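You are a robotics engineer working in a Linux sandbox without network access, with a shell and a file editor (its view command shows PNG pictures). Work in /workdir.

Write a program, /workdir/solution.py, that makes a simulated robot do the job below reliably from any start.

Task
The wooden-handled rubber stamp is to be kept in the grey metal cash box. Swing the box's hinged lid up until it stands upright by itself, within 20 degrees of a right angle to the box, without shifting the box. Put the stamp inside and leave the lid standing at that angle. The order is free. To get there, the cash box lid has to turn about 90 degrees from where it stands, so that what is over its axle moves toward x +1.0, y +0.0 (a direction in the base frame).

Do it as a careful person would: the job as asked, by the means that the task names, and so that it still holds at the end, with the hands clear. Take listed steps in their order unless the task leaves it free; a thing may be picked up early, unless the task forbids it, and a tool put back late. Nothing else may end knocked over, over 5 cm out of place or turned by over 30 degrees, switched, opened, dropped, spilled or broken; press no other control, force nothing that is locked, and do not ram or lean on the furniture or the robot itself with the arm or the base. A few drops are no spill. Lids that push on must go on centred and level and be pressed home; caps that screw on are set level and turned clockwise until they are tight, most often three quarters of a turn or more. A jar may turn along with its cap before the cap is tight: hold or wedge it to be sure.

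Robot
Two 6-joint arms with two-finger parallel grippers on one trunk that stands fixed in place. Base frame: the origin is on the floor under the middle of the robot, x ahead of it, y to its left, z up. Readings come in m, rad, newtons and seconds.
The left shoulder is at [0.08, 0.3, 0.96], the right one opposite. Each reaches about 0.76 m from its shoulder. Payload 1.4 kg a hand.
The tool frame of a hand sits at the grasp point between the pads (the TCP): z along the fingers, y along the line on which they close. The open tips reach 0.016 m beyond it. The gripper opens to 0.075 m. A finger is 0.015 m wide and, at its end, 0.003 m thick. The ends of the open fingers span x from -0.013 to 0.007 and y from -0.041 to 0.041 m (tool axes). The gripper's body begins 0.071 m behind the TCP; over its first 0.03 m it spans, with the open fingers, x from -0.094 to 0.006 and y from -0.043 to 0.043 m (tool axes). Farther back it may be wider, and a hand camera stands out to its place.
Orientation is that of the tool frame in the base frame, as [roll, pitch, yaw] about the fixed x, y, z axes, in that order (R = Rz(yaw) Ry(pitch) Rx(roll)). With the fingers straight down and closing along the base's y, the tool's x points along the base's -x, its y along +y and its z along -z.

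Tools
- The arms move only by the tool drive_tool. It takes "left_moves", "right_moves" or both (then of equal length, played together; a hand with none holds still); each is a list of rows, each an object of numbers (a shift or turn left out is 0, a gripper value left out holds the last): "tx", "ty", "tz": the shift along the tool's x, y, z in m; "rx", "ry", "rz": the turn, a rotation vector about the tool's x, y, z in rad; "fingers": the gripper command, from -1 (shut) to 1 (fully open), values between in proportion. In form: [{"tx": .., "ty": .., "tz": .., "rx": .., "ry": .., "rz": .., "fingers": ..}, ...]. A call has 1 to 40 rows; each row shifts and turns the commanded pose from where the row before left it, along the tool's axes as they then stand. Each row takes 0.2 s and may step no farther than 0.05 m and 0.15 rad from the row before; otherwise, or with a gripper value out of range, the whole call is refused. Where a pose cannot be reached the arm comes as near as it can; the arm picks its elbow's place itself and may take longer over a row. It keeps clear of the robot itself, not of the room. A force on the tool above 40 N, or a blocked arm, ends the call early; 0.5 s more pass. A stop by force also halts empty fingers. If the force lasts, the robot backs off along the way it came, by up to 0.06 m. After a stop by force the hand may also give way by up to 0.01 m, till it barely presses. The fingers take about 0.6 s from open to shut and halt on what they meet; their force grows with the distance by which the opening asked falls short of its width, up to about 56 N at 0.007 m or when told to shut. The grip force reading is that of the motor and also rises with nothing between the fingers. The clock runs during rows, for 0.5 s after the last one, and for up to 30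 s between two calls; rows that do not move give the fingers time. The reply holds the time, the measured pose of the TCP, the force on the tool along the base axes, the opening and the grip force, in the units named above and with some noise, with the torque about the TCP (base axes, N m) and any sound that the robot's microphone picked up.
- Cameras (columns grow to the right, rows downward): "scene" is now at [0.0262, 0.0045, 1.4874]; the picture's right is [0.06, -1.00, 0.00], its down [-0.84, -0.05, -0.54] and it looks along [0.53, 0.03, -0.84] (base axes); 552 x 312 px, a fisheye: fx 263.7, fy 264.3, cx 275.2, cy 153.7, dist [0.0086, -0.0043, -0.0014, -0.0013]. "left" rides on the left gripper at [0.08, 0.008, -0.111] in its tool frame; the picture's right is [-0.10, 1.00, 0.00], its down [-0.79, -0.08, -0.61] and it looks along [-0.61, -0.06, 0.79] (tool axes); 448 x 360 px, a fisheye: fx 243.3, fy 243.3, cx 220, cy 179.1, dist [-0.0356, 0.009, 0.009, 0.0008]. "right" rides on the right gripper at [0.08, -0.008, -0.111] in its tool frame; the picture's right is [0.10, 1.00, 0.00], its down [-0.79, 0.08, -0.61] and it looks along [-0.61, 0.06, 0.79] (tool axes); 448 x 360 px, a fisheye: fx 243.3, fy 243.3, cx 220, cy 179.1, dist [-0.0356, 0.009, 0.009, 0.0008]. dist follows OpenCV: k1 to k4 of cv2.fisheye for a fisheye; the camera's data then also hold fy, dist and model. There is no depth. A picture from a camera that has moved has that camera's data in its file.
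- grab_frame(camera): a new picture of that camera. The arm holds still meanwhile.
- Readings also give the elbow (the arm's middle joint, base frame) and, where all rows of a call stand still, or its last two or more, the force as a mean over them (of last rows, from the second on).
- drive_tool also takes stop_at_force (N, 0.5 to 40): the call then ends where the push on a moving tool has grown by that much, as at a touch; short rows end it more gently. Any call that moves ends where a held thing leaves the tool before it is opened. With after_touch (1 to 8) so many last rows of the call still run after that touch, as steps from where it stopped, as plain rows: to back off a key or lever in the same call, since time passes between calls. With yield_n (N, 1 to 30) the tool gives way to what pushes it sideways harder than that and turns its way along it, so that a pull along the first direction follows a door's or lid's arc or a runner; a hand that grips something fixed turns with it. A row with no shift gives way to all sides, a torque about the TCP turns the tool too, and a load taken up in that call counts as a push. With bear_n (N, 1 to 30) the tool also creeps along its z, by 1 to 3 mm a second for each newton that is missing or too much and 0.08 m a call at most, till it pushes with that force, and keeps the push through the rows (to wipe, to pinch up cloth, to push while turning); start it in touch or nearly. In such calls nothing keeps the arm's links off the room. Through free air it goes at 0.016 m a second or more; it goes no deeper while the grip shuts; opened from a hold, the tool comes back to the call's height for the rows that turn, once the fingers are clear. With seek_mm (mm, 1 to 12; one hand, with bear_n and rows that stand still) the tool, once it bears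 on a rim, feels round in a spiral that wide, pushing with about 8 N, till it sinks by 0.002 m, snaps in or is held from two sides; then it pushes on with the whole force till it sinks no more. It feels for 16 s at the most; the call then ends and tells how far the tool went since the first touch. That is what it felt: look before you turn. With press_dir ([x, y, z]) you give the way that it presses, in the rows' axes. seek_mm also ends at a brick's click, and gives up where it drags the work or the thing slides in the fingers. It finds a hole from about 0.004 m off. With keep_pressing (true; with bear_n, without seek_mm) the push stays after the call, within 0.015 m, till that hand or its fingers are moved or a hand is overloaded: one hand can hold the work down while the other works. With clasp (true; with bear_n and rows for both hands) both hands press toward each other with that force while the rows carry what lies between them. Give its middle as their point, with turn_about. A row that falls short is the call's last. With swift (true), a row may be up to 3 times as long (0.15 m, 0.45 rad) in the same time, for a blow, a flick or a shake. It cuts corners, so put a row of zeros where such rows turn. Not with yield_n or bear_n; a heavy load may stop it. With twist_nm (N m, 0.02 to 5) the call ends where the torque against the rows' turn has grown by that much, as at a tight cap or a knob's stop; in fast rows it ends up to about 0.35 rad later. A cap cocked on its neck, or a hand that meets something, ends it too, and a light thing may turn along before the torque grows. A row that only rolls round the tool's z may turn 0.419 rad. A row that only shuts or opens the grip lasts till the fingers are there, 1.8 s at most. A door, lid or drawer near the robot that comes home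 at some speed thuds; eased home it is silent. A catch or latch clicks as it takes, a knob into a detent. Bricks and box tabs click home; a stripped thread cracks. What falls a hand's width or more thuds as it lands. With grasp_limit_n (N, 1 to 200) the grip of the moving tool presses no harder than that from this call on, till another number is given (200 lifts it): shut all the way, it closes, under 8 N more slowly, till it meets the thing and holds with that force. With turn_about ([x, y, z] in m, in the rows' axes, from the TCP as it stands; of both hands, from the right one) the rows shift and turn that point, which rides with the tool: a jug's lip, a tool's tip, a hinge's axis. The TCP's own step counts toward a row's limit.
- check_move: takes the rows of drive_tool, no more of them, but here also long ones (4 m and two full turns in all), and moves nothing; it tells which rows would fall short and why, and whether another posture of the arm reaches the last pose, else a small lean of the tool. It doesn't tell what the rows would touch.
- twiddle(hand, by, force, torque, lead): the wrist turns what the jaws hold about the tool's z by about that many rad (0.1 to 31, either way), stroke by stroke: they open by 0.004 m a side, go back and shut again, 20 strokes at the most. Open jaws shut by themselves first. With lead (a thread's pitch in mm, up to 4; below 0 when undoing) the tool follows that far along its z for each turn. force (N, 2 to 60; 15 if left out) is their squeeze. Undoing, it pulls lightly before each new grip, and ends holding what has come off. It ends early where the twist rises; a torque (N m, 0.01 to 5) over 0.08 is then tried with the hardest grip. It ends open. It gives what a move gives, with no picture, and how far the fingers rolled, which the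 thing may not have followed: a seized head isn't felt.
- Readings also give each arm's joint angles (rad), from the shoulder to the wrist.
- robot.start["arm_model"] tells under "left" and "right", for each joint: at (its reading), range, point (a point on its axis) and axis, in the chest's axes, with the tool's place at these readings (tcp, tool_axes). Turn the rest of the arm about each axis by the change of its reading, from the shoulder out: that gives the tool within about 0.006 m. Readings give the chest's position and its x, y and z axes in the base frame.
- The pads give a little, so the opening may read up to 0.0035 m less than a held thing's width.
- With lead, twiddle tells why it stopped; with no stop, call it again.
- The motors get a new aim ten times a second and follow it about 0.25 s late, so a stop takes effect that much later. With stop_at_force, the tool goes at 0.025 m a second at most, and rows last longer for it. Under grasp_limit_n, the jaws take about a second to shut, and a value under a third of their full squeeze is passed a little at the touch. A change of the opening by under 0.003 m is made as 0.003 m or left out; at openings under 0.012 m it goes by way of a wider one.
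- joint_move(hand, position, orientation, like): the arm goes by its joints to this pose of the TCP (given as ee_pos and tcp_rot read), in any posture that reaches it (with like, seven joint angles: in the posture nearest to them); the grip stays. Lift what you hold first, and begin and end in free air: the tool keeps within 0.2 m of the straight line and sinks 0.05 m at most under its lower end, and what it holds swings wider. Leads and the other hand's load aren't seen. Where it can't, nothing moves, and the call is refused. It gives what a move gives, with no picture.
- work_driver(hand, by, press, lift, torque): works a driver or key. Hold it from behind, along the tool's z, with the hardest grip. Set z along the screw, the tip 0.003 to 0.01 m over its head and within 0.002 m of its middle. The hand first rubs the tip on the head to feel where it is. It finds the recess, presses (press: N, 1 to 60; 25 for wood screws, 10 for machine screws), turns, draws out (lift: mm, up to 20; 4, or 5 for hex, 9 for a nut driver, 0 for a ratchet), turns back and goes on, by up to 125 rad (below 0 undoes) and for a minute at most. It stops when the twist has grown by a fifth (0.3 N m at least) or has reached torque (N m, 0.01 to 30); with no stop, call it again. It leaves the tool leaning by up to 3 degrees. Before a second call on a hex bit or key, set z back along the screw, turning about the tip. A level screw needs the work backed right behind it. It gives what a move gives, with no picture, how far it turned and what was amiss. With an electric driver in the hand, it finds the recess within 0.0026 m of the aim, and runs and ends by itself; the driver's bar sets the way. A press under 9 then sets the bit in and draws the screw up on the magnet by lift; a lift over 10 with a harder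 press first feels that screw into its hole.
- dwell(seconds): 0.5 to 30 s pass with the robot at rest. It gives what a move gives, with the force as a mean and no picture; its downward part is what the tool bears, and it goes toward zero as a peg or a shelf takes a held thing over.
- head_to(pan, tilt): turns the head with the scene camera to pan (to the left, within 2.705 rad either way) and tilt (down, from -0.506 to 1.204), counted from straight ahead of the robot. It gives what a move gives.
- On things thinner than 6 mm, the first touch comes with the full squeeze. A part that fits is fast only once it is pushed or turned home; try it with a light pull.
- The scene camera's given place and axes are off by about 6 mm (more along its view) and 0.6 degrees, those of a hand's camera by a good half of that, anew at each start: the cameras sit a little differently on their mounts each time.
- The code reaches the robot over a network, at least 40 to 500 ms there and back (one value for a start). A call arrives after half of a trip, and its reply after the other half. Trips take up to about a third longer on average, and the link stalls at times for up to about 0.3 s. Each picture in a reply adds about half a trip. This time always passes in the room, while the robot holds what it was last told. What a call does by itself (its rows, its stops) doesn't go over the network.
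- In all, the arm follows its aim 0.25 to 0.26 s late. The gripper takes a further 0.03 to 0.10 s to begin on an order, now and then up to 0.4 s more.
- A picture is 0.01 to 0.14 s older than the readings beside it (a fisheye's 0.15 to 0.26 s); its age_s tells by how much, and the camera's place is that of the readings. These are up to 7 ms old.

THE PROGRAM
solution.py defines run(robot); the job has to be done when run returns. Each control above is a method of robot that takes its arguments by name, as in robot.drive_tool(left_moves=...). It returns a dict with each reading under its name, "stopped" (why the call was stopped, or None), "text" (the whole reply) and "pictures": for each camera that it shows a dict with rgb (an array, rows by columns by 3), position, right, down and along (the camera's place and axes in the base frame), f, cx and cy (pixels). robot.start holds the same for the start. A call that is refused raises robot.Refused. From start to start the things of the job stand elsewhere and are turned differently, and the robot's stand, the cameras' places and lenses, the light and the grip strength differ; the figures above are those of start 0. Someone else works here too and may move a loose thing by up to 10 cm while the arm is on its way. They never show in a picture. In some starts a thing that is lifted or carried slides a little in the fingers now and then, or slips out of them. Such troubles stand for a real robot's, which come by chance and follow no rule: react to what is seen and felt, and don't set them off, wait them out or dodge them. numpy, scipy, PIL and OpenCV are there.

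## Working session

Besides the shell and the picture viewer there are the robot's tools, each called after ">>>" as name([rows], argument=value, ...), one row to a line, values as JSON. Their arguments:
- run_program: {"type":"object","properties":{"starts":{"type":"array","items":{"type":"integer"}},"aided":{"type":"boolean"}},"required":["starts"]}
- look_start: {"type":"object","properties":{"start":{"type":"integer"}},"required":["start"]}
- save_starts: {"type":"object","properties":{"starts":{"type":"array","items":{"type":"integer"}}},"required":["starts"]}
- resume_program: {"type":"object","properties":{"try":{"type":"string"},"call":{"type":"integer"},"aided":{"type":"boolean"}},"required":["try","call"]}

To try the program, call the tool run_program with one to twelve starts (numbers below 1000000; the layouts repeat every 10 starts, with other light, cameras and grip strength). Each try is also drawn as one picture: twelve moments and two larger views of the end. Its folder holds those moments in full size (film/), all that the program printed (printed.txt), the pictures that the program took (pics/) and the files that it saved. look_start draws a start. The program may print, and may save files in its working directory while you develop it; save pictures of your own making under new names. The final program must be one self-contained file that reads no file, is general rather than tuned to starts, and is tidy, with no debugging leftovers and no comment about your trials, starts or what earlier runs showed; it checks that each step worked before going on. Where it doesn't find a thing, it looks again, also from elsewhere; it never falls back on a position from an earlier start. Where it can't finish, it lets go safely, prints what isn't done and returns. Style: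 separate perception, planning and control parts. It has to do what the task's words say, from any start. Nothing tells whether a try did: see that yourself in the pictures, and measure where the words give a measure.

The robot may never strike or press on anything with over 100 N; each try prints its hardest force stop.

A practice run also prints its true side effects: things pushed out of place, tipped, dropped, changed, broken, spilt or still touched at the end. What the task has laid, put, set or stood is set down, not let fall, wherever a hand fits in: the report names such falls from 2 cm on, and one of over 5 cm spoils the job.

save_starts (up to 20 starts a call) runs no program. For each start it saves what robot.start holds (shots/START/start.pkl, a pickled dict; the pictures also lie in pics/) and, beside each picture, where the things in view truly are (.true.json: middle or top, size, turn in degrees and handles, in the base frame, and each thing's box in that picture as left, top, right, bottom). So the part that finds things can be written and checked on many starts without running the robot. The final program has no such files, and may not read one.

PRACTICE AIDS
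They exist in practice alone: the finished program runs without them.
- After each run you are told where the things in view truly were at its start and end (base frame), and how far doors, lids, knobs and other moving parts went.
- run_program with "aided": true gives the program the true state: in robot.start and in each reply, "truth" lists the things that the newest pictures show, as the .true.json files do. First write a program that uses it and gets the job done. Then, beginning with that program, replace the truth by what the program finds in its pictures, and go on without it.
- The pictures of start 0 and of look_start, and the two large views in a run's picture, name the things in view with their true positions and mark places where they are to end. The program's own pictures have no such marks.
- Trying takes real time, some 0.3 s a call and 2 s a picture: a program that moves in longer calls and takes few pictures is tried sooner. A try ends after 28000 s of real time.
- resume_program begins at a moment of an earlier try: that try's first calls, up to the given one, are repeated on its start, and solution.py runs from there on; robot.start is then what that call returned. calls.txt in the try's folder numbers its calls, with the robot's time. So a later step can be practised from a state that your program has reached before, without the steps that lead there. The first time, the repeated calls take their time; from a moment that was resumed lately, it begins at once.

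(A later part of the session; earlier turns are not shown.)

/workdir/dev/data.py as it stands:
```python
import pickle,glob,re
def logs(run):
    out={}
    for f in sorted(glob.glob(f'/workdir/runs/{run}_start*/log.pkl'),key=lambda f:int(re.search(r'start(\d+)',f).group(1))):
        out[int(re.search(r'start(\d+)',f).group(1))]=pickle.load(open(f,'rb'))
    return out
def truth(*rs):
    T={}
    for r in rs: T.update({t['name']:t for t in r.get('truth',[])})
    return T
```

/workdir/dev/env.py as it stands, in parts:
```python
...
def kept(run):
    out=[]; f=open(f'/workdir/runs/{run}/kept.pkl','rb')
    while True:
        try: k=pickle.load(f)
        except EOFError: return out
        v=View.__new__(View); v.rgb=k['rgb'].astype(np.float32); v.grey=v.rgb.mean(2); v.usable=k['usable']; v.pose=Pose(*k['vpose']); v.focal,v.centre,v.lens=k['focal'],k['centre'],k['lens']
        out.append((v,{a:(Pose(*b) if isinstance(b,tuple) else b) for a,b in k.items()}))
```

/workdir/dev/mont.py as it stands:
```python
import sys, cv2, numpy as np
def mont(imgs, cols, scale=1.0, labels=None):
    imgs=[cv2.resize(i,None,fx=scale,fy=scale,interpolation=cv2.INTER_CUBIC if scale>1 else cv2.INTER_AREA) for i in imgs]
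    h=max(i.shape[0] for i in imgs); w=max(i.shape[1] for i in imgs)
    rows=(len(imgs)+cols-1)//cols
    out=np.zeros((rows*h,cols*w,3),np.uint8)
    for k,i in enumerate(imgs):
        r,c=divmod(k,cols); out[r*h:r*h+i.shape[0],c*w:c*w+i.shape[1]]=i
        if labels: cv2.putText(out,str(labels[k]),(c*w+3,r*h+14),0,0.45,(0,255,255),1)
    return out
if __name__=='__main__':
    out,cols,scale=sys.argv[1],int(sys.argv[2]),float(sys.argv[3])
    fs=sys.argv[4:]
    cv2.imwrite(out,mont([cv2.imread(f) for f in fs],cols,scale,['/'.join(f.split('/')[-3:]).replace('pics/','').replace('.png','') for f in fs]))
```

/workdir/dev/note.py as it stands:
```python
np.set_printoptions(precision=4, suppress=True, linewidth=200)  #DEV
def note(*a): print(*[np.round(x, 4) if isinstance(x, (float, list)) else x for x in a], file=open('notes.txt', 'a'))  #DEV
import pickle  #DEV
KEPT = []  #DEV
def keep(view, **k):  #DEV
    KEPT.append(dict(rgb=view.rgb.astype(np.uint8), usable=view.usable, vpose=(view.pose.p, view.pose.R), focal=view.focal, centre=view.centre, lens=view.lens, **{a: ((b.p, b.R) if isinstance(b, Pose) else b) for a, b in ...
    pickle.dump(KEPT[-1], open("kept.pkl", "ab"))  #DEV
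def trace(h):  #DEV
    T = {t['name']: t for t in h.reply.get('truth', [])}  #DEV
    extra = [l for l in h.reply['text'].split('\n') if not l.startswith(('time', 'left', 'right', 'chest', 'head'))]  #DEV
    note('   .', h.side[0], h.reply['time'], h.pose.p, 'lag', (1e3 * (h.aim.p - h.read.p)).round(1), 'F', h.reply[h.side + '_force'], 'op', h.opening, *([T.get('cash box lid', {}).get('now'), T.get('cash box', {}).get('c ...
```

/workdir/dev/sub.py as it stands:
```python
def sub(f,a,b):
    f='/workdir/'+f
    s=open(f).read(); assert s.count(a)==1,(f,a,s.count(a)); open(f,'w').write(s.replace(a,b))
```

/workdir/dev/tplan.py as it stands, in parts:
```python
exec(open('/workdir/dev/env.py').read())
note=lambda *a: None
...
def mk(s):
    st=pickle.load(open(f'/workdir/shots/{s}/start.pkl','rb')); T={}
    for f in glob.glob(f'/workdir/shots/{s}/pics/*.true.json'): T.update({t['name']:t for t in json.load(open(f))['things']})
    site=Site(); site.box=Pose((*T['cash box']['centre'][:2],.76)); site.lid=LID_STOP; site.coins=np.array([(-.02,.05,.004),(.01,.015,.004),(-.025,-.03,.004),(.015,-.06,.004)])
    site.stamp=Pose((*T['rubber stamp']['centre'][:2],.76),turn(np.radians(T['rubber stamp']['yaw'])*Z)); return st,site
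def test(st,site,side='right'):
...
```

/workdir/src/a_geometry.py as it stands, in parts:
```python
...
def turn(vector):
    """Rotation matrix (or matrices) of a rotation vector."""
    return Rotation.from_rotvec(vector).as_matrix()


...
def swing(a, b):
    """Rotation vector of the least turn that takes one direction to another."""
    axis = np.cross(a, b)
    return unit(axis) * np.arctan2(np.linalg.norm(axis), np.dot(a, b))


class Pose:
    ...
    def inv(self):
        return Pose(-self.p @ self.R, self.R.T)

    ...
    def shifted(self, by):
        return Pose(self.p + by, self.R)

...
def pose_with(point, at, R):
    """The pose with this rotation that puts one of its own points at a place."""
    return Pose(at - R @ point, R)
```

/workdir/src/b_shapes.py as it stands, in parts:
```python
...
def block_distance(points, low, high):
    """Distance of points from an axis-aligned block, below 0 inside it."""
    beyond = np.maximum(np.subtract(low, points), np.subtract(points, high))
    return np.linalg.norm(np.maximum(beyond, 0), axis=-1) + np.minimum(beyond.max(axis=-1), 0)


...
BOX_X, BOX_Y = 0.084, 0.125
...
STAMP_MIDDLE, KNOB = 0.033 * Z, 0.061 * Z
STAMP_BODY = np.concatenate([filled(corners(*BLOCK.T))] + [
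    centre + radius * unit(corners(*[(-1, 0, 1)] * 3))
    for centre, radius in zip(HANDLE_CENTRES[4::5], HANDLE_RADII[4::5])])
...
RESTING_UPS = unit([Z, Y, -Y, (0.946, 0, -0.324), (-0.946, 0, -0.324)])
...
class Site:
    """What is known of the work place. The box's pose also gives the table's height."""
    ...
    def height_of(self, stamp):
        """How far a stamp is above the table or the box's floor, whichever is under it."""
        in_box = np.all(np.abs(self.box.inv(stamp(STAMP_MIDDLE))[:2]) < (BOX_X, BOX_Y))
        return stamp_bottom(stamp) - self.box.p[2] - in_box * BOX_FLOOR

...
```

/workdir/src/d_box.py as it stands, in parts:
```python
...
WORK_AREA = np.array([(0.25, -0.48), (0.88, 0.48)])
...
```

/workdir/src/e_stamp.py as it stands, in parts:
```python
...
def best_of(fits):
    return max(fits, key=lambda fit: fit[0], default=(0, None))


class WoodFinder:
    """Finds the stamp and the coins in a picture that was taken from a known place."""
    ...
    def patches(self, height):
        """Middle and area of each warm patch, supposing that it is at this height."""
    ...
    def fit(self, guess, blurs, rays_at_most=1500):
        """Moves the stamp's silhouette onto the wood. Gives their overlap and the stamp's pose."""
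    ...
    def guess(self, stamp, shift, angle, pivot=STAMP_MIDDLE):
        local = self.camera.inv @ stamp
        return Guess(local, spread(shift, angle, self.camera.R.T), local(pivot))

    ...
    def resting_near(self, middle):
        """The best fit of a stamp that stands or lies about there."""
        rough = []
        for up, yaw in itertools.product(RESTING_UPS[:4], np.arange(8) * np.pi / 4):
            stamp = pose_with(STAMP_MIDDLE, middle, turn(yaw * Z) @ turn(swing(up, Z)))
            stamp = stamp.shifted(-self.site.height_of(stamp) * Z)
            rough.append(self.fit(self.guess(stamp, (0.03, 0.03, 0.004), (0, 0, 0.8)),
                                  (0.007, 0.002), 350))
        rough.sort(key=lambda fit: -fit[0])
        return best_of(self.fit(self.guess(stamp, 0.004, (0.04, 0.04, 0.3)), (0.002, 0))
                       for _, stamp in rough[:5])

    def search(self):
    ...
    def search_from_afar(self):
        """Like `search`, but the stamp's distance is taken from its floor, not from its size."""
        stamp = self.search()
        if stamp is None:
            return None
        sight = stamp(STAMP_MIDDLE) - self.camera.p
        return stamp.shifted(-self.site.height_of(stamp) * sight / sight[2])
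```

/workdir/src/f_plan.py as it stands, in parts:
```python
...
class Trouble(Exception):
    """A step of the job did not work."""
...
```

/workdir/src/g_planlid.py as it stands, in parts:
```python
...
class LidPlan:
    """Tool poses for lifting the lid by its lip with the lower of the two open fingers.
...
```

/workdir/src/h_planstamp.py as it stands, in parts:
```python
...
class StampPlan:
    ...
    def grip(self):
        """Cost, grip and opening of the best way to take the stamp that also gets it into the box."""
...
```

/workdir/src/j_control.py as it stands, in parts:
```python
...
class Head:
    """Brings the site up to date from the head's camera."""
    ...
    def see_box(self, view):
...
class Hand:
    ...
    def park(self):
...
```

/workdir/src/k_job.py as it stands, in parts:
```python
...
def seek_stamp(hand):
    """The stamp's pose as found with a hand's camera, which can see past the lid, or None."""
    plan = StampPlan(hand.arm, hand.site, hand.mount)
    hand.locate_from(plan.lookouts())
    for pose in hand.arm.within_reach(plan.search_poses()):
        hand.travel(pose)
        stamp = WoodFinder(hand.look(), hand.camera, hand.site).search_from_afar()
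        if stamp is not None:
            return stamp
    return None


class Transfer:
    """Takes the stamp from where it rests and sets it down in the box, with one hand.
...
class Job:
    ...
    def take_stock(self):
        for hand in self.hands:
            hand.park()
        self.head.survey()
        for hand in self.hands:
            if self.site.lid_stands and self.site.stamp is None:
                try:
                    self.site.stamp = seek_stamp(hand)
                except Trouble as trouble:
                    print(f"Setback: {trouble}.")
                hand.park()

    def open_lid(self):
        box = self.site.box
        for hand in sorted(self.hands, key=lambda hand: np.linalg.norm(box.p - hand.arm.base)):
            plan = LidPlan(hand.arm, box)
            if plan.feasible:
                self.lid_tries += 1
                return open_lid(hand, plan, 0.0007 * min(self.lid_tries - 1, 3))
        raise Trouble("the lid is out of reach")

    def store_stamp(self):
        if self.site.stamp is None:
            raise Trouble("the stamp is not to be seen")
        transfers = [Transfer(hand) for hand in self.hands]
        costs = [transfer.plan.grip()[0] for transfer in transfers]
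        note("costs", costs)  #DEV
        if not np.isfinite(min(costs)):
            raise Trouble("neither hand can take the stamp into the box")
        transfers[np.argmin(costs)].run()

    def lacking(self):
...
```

```bash
cd /workdir && ls runs | tr '\n' ' ' && cat > dev/tamb.py <<'E'
exec(open('/workdir/dev/env.py').read())
note=lambda *a: None
def both(F,middle):
    rough=[]
    for k,(up,yaw) in enumerate(itertools.product(RESTING_UPS[:4], np.arange(8)*np.pi/4)):
        stamp=pose_with(STAMP_MIDDLE,middle,turn(yaw*Z)@turn(swing(up,Z))); stamp=stamp.shifted(-F.site.height_of(stamp)*Z)
        rough.append((*F.fit(F.guess(stamp,(0.03,0.03,0.004),(0,0,0.8)),(0.007,0.002),350),k//8))
    rough.sort(key=lambda f:-f[0])
    out=[]
    for grp in ((0,),(1,2),(3,)):
        c=[(i,r) for i,r in enumerate(rough) if r[2] in grp][:2]
        b=best_of(F.fit(F.guess(r[1],0.004,(0.04,0.04,0.3)),(0.002,0)) for _,r in c)
        out.append(f"{b[0]:.3f}(#{c[0][0]} h{1e3*F.site.height_of(b[1]):.0f})")
    return ' '.join(out)
for run in sys.argv[1:]:
    K=kept(run); site=Site(); H=Head(None,site); prev=None; did=0
    for i,(v,k) in enumerate(K):
        if k['side']=='scene':
            if not H.see_box(v): continue
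            F=WoodFinder(v,v.pose,site); did=0
            if not site.lid_stands: continue
        else:
            if k['stamp'] is None or not site.lid_stands or did or np.linalg.norm(k['pose'].p-k['stamp'](KNOB))>.12: continue
            did=1; site.coins=k['coins']; F=WoodFinder(v,k['pose']@k['mount'],site)
        m,a=F.patches(site.box.p[2]+.025); ok=(block_distance(m[:,:2],*WORK_AREA)<0)&(a>.0005)&(a<.006)
        if not ok.any(): print(run,i,'none'); continue
        j=np.argmin(np.abs(np.log(a[ok]/.002)))
        tr=[t.get('tilt') for t in (k.get('truth') or []) if t['name']=='rubber stamp']
        print(run,i,k['side'],both(F,m[ok][j]),tr,flush=True)
E
(python dev/tamb.py $(ls runs | grep -E '^015') > /tmp/a1.txt &  python dev/tamb.py $(ls runs | grep -E '^01[24]') > /tmp/a2.txt; wait); cat /tmp/a1.txt /tmp/a2.txt
```

```text
002_start0 003_start0 004_start0 005_start0 006_start0 007_start0 007_start1 007_start12 007_start16 007_start2 007_start3 007_start4 007_start5 007_start6 007_start7 007_start8 007_start9 008_start0 009_start1 009_start12 009_start2 009_start3 009_start4 009_start5 009_start6 009_start7 009_start8 009_start9 010_start1 010_start3 010_start5 011_start20 011_start21 011_start22 011_start23 011_start24 011_start25 011_start26 011_start27 011_start28 011_start29 012_start30 012_start31 012_start32 012_start34 012_start36 012_start38 013_start38 014_start41 014_start42 014_start43 014_start45 014_start47 014_start49 015_start50 015_start51 015_start52 015_start53 015_start54 015_start55 015_start56 015_start57 015_start58 015_start59 015_start60 015_start61 
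Still running in the background as job /tmp/bash_jobs.1000/44403263176b (pid 4515).
```

```bash
cat /tmp/a1.txt /tmp/a2.txt | sed 's/_start/ /'
```

```text
015 50 5 scene 0.933(#0 h-0) 0.629(#16 h-10) 0.840(#8 h-9) []
015 50 7 right 0.940(#0 h-4) 0.727(#12 h-37) 0.737(#8 h2) [0]
015 50 15 scene 0.886(#0 h-10) 0.664(#12 h-11) 0.865(#5 h-3) []
015 51 5 scene 0.941(#0 h-1) 0.606(#16 h-8) 0.892(#8 h2) []
015 51 7 right 0.950(#0 h-6) 0.685(#15 h-33) 0.765(#8 h-2) [0]
015 51 15 scene 0.908(#3 h-8) 0.671(#16 h-19) 0.909(#0 h-6) []
015 52 5 scene 0.932(#0 h-6) 0.634(#16 h-15) 0.916(#8 h-4) []
015 52 7 right 0.955(#0 h-3) 0.774(#16 h-2) 0.854(#8 h-1) [0]
015 52 15 scene 0.911(#0 h-7) 0.671(#11 h-7) 0.887(#6 h-2) []
015 53 5 scene 0.933(#0 h-4) 0.673(#15 h-12) 0.831(#8 h-11) []
015 53 7 right 0.953(#0 h2) 0.642(#16 h-49) 0.839(#8 h11) [0]
015 53 15 scene 0.899(#0 h-7) 0.672(#15 h-8) 0.891(#5 h-0) []
015 54 5 scene 0.926(#0 h-1) 0.822(#8 h-7) 0.690(#11 h3) []
015 54 7 right 0.949(#0 h4) 0.925(#8 h-1) 0.716(#14 h17) [0]
015 54 15 scene 0.933(#0 h-5) 0.899(#8 h-13) 0.705(#11 h-0) []
015 55 5 scene 0.863(#3 h-10) 0.868(#0 h-8) 0.647(#14 h-1) []
015 55 6 scene 0.863(#3 h-10) 0.866(#0 h-7) 0.654(#14 h-1) []
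015 55 7 scene 0.863(#3 h-10) 0.868(#0 h-8) 0.650(#14 h-1) []
015 55 8 scene 0.864(#3 h-9) 0.864(#0 h-7) 0.650(#14 h-1) []
015 55 10 right 0.940(#0 h-1) 0.913(#8 h-18) 0.707(#17 h8) [0]
015 55 18 scene 0.868(#0 h-4) 0.823(#8 h-9) 0.701(#13 h3) []
015 56 5 scene 0.899(#0 h-7) 0.814(#8 h-11) 0.664(#14 h1) []
015 56 7 right 0.930(#0 h-4) 0.642(#16 h-36) 0.725(#8 h5) [0]
015 56 15 scene 0.876(#0 h-6) 0.827(#8 h-13) 0.671(#11 h-4) []
015 57 5 scene 0.929(#0 h-4) 0.595(#16 h-9) 0.853(#8 h-11) []
015 57 7 right 0.934(#0 h0) 0.855(#16 h-29) 0.810(#8 h8) [0]
015 57 15 scene 0.897(#0 h-5) 0.661(#15 h-6) 0.878(#8 h-3) []
015 58 5 scene 0.926(#0 h-2) 0.686(#15 h-13) 0.838(#7 h-1) []
015 58 7 right 0.958(#0 h-1) 0.814(#16 h-16) 0.802(#8 h3) [0]
015 58 15 scene 0.899(#0 h-9) 0.755(#8 h-11) 0.827(#11 h-7) []
015 59 5 scene 0.907(#0 h-6) 0.848(#8 h-10) 0.671(#14 h1) []
015 59 7 right 0.844(#0 h2) 0.660(#7 h-31) 0.679(#6 h16) [0]
015 59 17 scene 0.865(#0 h-2) 0.849(#8 h-20) 0.638(#14 h1) []
015 60 5 scene 0.931(#0 h-2) 0.628(#16 h-10) 0.835(#8 h-8) []
015 60 7 right 0.933(#0 h-4) 0.717(#12 h-38) 0.741(#8 h1) [0]
015 60 15 scene 0.888(#0 h-10) 0.713(#9 h-9) 0.796(#6 h-5) []
015 61 5 scene 0.923(#0 h0) 0.606(#16 h-9) 0.880(#8 h2) []
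015 61 7 right 0.937(#0 h-5) 0.664(#16 h-29) 0.739(#8 h2) [0]
015 61 15 scene 0.933(#3 h-5) 0.678(#16 h-18) 0.924(#0 h-4) []
012 30 5 scene 0.931(#0 h-1) 0.627(#16 h-10) 0.836(#8 h-6) []
012 30 7 right 0.938(#0 h-4) 0.727(#16 h-37) 0.747(#8 h2) [0]
012 30 13 scene 0.667(#16 h-9) 0.902(#0 h0) 0.905(#4 h0) []
012 30 15 right 0.733(#24 h-40) 0.943(#0 h-4) 0.826(#14 h-11) [89]
012 30 24 scene 0.759(#12 h-5) 0.862(#0 h-9) 0.787(#8 h2) []
012 31 5 scene 0.919(#0 h-5) 0.605(#16 h-14) 0.889(#8 h-1) []
012 31 7 right 0.946(#0 h-5) 0.707(#16 h-36) 0.757(#8 h-0) [0]
012 31 13 scene 0.681(#4 h-5) 0.689(#7 h-12) 0.853(#0 h1) []
012 31 15 right 0.805(#4 h-22) 0.655(#16 h-8) 0.872(#0 h-7) [108]
012 31 23 scene 0.859(#3 h-5) 0.682(#14 h-13) 0.831(#0 h-10) []
012 32 5 scene 0.939(#0 h-2) 0.639(#16 h-13) 0.907(#8 h-1) []
012 32 7 right 0.946(#0 h-3) 0.786(#16 h-2) 0.849(#8 h-1) [0]
012 32 13 scene 0.612(#0 h4) 0.587(#7 h4) 0.563(#13 h13) []
012 32 14 scene 0.607(#0 h4) 0.585(#8 h2) 0.559(#13 h13) []
012 32 15 scene 0.621(#0 h1) 0.592(#8 h1) 0.570(#10 h8) []
012 32 24 scene 0.614(#0 h3) 0.589(#5 h4) 0.573(#11 h12) []
012 32 25 scene 0.605(#0 h2) 0.569(#5 h11) 0.569(#11 h11) []
012 32 26 scene 0.620(#0 h2) 0.585(#8 h2) 0.559(#10 h12) []
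012 32 35 scene 0.614(#0 h3) 0.566(#5 h12) 0.569(#12 h11) []
012 32 36 scene 0.609(#0 h3) 0.567(#5 h10) 0.559(#12 h13) []
012 32 37 scene 0.607(#0 h1) 0.560(#8 h9) 0.563(#10 h11) []
012 32 46 scene 0.627(#0 h3) 0.570(#8 h12) 0.572(#12 h13) []
012 32 47 scene 0.605(#0 h3) 0.567(#4 h12) 0.559(#10 h14) []
012 32 48 scene 0.617(#0 h1) 0.595(#8 h2) 0.566(#11 h12) []
012 32 57 scene 0.624(#0 h3) 0.573(#6 h12) 0.574(#10 h13) []
012 32 58 scene 0.607(#0 h3) 0.586(#7 h3) 0.561(#13 h11) []
012 32 59 scene 0.610(#0 h1) 0.583(#11 h1) 0.559(#8 h10) []
012 32 68 scene 0.623(#0 h3) 0.577(#6 h12) 0.579(#12 h13) []
012 32 69 scene 0.616(#0 h3) 0.567(#8 h11) 0.567(#11 h11) []
012 32 70 scene 0.620(#0 h0) 0.593(#8 h1) 0.561(#9 h11) []
012 32 79 scene 0.623(#0 h4) 0.570(#8 h13) 0.567(#11 h15) []
012 32 80 scene 0.615(#0 h4) 0.583(#8 h3) 0.554(#13 h13) []
012 32 81 scene 0.628(#0 h2) 0.589(#8 h2) 0.560(#12 h11) []
012 34 5 scene 0.919(#0 h-3) 0.821(#8 h-8) 0.681(#13 h3) []
012 34 7 right 0.949(#0 h4) 0.932(#8 h-4) 0.714(#14 h15) [0]
012 34 13 scene 0.761(#10 h-5) 0.885(#0 h1) 0.765(#6 h4) []
012 34 15 right 0.832(#18 h-26) 0.930(#0 h-1) 0.824(#6 h-22) [89]
012 34 22 scene 0.779(#10 h-6) 0.846(#0 h-9) 0.787(#6 h2) []
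012 36 5 scene 0.880(#0 h-8) 0.810(#8 h-12) 0.660(#14 h1) []
012 36 7 right 0.921(#0 h-4) 0.638(#16 h-27) 0.713(#8 h3) [0]
012 36 14 scene 0.635(#0 h2) 0.607(#4 h4) 0.583(#15 h5) []
012 36 16 right 0.509(#24 h-12) 0.877(#0 h3) 0.589(#15 h-16) [89]
012 36 25 scene 0.639(#0 h1) 0.603(#8 h3) 0.588(#9 h11) []
012 36 26 scene 0.625(#0 h-0) 0.597(#4 h2) 0.584(#9 h8) []
012 36 27 scene 0.628(#0 h1) 0.591(#8 h1) 0.571(#13 h8) []
012 36 28 scene 0.621(#0 h1) 0.591(#8 h1) 0.573(#10 h7) []
012 36 29 scene 0.638(#0 h1) 0.608(#8 h3) 0.583(#17 h5) []
012 36 30 scene 0.630(#0 h2) 0.611(#4 h2) 0.564(#13 h8) []
012 36 31 scene 0.636(#0 h2) 0.601(#8 h3) 0.576(#13 h9) []
012 36 32 scene 0.646(#0 h2) 0.613(#8 h3) 0.579(#11 h12) []
012 38 5 scene 0.939(#0 h-3) 0.690(#15 h-14) 0.857(#7 h-3) []
012 38 7 right 0.969(#0 h-3) 0.851(#16 h-14) 0.790(#8 h2) [0]
012 38 13 scene 0.695(#8 h-9) 0.857(#0 h-4) 0.727(#16 h-9) []
012 38 15 right 0.744(#14 h-30) 0.948(#0 h-8) 0.772(#8 h-17) [89]
012 38 24 scene 0.733(#10 h-15) 0.780(#0 h-8) 0.748(#5 h-11) []
014 41 5 scene 0.938(#0 h-2) 0.604(#16 h-8) 0.886(#8 h1) []
014 41 7 right 0.941(#0 h-6) 0.695(#16 h-35) 0.759(#8 h-1) [0]
014 41 14 scene 0.874(#0 h-7) 0.692(#16 h-16) 0.881(#8 h-6) []
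014 41 16 left 0.941(#0 h-1) 0.777(#16 h-0) 0.842(#8 h-1) [0]
014 41 27 scene 0.877(#0 h-6) 0.724(#8 h-10) 0.756(#11 h-6) []
014 42 5 scene 0.916(#0 h-6) 0.633(#16 h-15) 0.899(#8 h-6) []
014 42 7 right 0.945(#0 h-4) 0.770(#16 h-2) 0.852(#7 h-1) [0]
014 42 15 scene 0.643(#1 h-1) 0.625(#5 h0) 0.582(#0 h3) []
014 42 16 scene 0.641(#0 h-2) 0.620(#2 h-1) 0.583(#1 h1) []
014 42 17 scene 0.641(#1 h-2) 0.618(#5 h0) 0.593(#0 h2) []
014 42 18 scene 0.635(#0 h-2) 0.615(#5 h-0) 0.585(#1 h2) []
014 42 19 scene 0.637(#0 h-2) 0.616(#5 h-1) 0.585(#1 h4) []
014 43 5 scene 0.920(#0 h-3) 0.675(#16 h-11) 0.825(#8 h-12) []
014 43 7 right 0.954(#0 h2) 0.622(#16 h-49) 0.839(#8 h10) [0]
014 43 17 scene 0.919(#0 h-4) 0.681(#16 h-12) 0.824(#8 h-12) []
014 43 19 right 0.951(#0 h1) 0.621(#16 h-50) 0.838(#8 h9) [0]
014 43 27 scene 0.885(#0 h-6) 0.752(#10 h-4) 0.820(#6 h-3) []
014 45 5 scene 0.896(#0 h-6) 0.888(#4 h-5) 0.667(#14 h1) []
014 45 7 right 0.935(#0 h-2) 0.908(#8 h-19) 0.711(#19 h8) [0]
014 45 14 scene 0.910(#0 h-2) 0.865(#8 h-6) 0.707(#16 h-1) []
014 45 16 left 0.973(#0 h-1) 0.695(#16 h-7) 0.866(#6 h6) [0]
014 45 25 scene 0.896(#0 h-1) 0.864(#8 h-11) 0.697(#15 h0) []
014 47 5 scene 0.919(#0 h1) 0.606(#16 h-4) 0.851(#8 h-7) []
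014 47 7 right 0.932(#0 h1) 0.789(#16 h-7) 0.800(#8 h9) [0]
014 47 14 scene 0.675(#6 h-18) 0.757(#0 h-9) 0.682(#2 h-8) []
014 47 15 scene 0.676(#6 h-18) 0.757(#0 h-9) 0.683(#2 h-8) []
014 47 16 scene 0.676(#6 h-17) 0.761(#0 h-8) 0.684(#2 h-8) []
014 47 17 scene 0.675(#6 h-18) 0.760(#0 h-8) 0.683(#2 h-8) []
014 47 18 scene 0.676(#6 h-18) 0.760(#0 h-8) 0.684(#2 h-8) []
014 49 5 scene 0.897(#0 h-6) 0.844(#8 h-10) 0.668(#14 h0) []
014 49 7 right 0.862(#0 h2) 0.659(#14 h-32) 0.685(#6 h14) [0]
014 49 18 scene 0.877(#0 h-2) 0.839(#8 h-9) 0.657(#14 h-1) []
014 49 20 right 0.858(#0 h3) 0.655(#12 h-31) 0.686(#6 h16) [0]
014 49 29 scene 0.913(#0 h-1) 0.890(#8 h-17) 0.786(#13 h-10) []
```

```bash
cd /workdir && cat > /tmp/e.py <<'E'
exec(open('dev/sub.py').read())
sub('src/e_stamp.py','''        """The best fit of a stamp that stands or lies about there."""
        rough = []
''','''        """The best fit of a stamp that stands or lies about there.

        Lying with its handle away from the camera it looks much as if it stood, which is likelier.
        """
        def merit(fit):
            overlap, stamp = fit
            return overlap + 0.035 * (stamp.R[2, 2] > 0.9)

        rough = []
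''')
sub('src/e_stamp.py','''        rough.sort(key=lambda fit: -fit[0])
        return best_of(self.fit(self.guess(stamp, 0.004, (0.04, 0.04, 0.3)), (0.002, 0))
                       for _, stamp in rough[:5])
''','''        fine = [self.fit(self.guess(stamp, 0.004, (0.04, 0.04, 0.3)), (0.002, 0))
                for _, stamp in sorted(rough, key=merit)[-5:]]
        return max(fine, key=merit)
''')
sub('src/k_job.py','''        for hand in self.hands:
            if self.site.lid_stands and self.site.stamp is None:
                try:
                    self.site.stamp = seek_stamp(hand)
                except Trouble as trouble:
                    print(f"Setback: {trouble}.")
                hand.park()

    def open_lid(self):
        box = self.site.box
        for hand in sorted(self.hands, key=lambda hand: np.linalg.norm(box.p - hand.arm.base)):
            plan = LidPlan(hand.arm, box)
''','''        if self.site.lid_stands and self.site.stamp is None:
            self.look_closer()

    def nearest_hands(self, thing):
        return sorted(self.hands, key=lambda hand: np.linalg.norm(thing.p - hand.arm.base))

    def look_closer(self):
        for hand in self.nearest_hands(self.site.stamp or self.site.box):
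            try:
                self.site.stamp = seek_stamp(hand)
                return
            except Trouble as trouble:
                print(f"Setback: {trouble}.")
            finally:
                hand.park()

    def open_lid(self):
        for hand in self.nearest_hands(self.site.box):
            plan = LidPlan(hand.arm, self.site.box)
''')
sub('src/k_job.py','''    """The stamp's pose as found with a hand's camera, which can see past the lid, or None."""''','''    """The stamp's pose as found with a hand's camera, which sees it closer and past the lid."""''')
sub('src/k_job.py','''            return stamp
    return None
''','''            return stamp
    raise Trouble(f"the {hand.side} hand does not see the stamp")
''')
sub('src/k_job.py','''    def store_stamp(self):
        if self.site.stamp is None:
            raise Trouble("the stamp is not to be seen")
        transfers = [Transfer(hand) for hand in self.hands]
        costs = [transfer.plan.grip()[0] for transfer in transfers]
        note("costs", costs)  #DEV
        if not np.isfinite(min(costs)):
            raise Trouble("neither hand can take the stamp into the box")
        transfers[np.argmin(costs)].run()
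''','''    def best_transfer(self):
        transfers = [Transfer(hand) for hand in self.hands]
        costs = [transfer.plan.grip()[0] for transfer in transfers]
        note("costs", costs)  #DEV
        return transfers[np.argmin(costs)] if np.isfinite(min(costs)) else None

    def store_stamp(self):
        if self.site.stamp is None:
            raise Trouble("the stamp is not to be seen")
        transfer = self.best_transfer()
        if transfer is None:
            self.look_closer()
            transfer = self.best_transfer()
        if transfer is None:
            raise Trouble("neither hand can take the stamp into the box")
        transfer.run()
''')
E
python /tmp/e.py; cat src/a_geometry.py; ls dev; cat dev/hook_drop.py
```

```text
import collections
import copy
import functools
import itertools
import typing

import cv2
import numpy as np
from scipy import ndimage
from scipy.optimize import least_squares
from scipy.spatial.transform import Rotation

# =============================================================================
# Geometry
# =============================================================================

X, Y, Z = np.eye(3)


def unit(v):
    v = np.asarray(v, float)
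    return v / (np.linalg.norm(v, axis=-1, keepdims=True) + 1e-12)


def turn(vector):
    """Rotation matrix (or matrices) of a rotation vector."""
    return Rotation.from_rotvec(vector).as_matrix()


def turn_vector(matrix):
    return Rotation.from_matrix(matrix).as_rotvec()


def swing(a, b):
    """Rotation vector of the least turn that takes one direction to another."""
    axis = np.cross(a, b)
    return unit(axis) * np.arctan2(np.linalg.norm(axis), np.dot(a, b))


class Pose:
    """A rigid transform: position p and rotation R."""

    def __init__(self, p=(0, 0, 0), R=np.eye(3)):
        self.p = np.array(p, float)
        self.R = np.array(R, float)

    def __matmul__(self, other):
        return Pose(self(other.p), self.R @ other.R)

    def __call__(self, points):
        return np.asarray(points, float) @ self.R.T + self.p

    @property
    def inv(self):
        return Pose(-self.p @ self.R, self.R.T)

    @property
    def yaw(self):
        return np.arctan2(self.R[1, 0], self.R[0, 0])

    def shifted(self, by):
        return Pose(self.p + by, self.R)

    def nudged(self, step, about):
        """Turned by step[3:] about a point, then shifted by step[:3]."""
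        R = turn(step[3:])
        return Pose(R @ (self.p - about) + about + step[:3], R @ self.R)

    def toward(self, other, share):
        whole = turn_vector(other.R @ self.R.T)
        return Pose(self.p + share * (other.p - self.p), turn(share * whole) @ self.R)

    def gap(self, other):
        """Distance and angle to another pose."""
        return (np.linalg.norm(other.p - self.p),
                np.linalg.norm(turn_vector(other.R @ self.R.T)))


def pose_with(point, at, R):
    """The pose with this rotation that puts one of its own points at a place."""
    return Pose(at - R @ point, R)


ba.py
ba2.py
ba_box.py
ba_hand.py
build.sh
c_fit_old.py
cam.py
data.py
digest.py
e1.py
e2.py
e3.py
env.py
hook_drop.py
hook_dropin.py
kin.py
lib0.py
mont.py
note.py
show.py
sub.py
tail.sh
tamb.py
tplan.py
v.py
_carry = Transfer.carry
_done = []
def carry(self):
    if _done: return _carry(self)
    _done.append(1)
    rnd = np.random.default_rng(int(abs(self.hand.read.p[0]) * 1e4))
    self.lift()
    h = self.hand
    h.move([h.pose.nudged(np.r_[rnd.uniform(-.06, 0), rnd.uniform(0, .04), 0.01, rnd.uniform(-.5, .5), rnd.uniform(-.1, .3), 0], h.pose.p)], 0.02)
    h.set_fingers(0.07); h.set_fingers(0.0)
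    self.feel_hold()
Transfer.carry = carry
```

```bash
cd /workdir && cat > dev/tmoved.py <<'E'
src=open('/workdir/dev/tplan.py').read().split("if __name__")[0]; exec(src)
par=int(sys.argv[1]); rng=np.random.default_rng(par)
for s in range(par,10,2):
    st,site=mk(s); s0=site.stamp; row=[]
    for a in np.radians(np.arange(0,360,45)):
        for d in (0.06,0.1):
            site.stamp=s0.shifted(d*np.array([np.cos(a),np.sin(a),0]))
            gap=block_distance(site.box.inv(site.stamp(STAMP_BODY))[:,:2],(-BOX_X,-BOX_Y),(BOX_X,BOX_Y)).min()
            if gap<0.005: row.append('b'); continue
            r=test(st,site,'right'); c='R'
            if r is None or r.startswith('NO'):
                r2=test(st,site,'left'); c='L' if r2 and not r2.startswith('NO') else ('n' if r else 'x')
            row.append(c if c in 'RL' else f"{c}({site.stamp.p[0]:.2f},{site.stamp.p[1]:.2f} g{gap*1e3:.0f})")
    print(s,site.box.p[:2],s0.p[:2],round(np.degrees(s0.yaw)),' '.join(row),flush=True)
E
(OMP_NUM_THREADS=1 python dev/tmoved.py 0 > /tmp/m0.txt & OMP_NUM_THREADS=1 python dev/tmoved.py 1 > /tmp/m1.txt; wait); cat /tmp/m0.txt /tmp/m1.txt
```

```text
Still running in the background as job /tmp/bash_jobs.1000/5818d8b1d1ef (pid 4634).
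```

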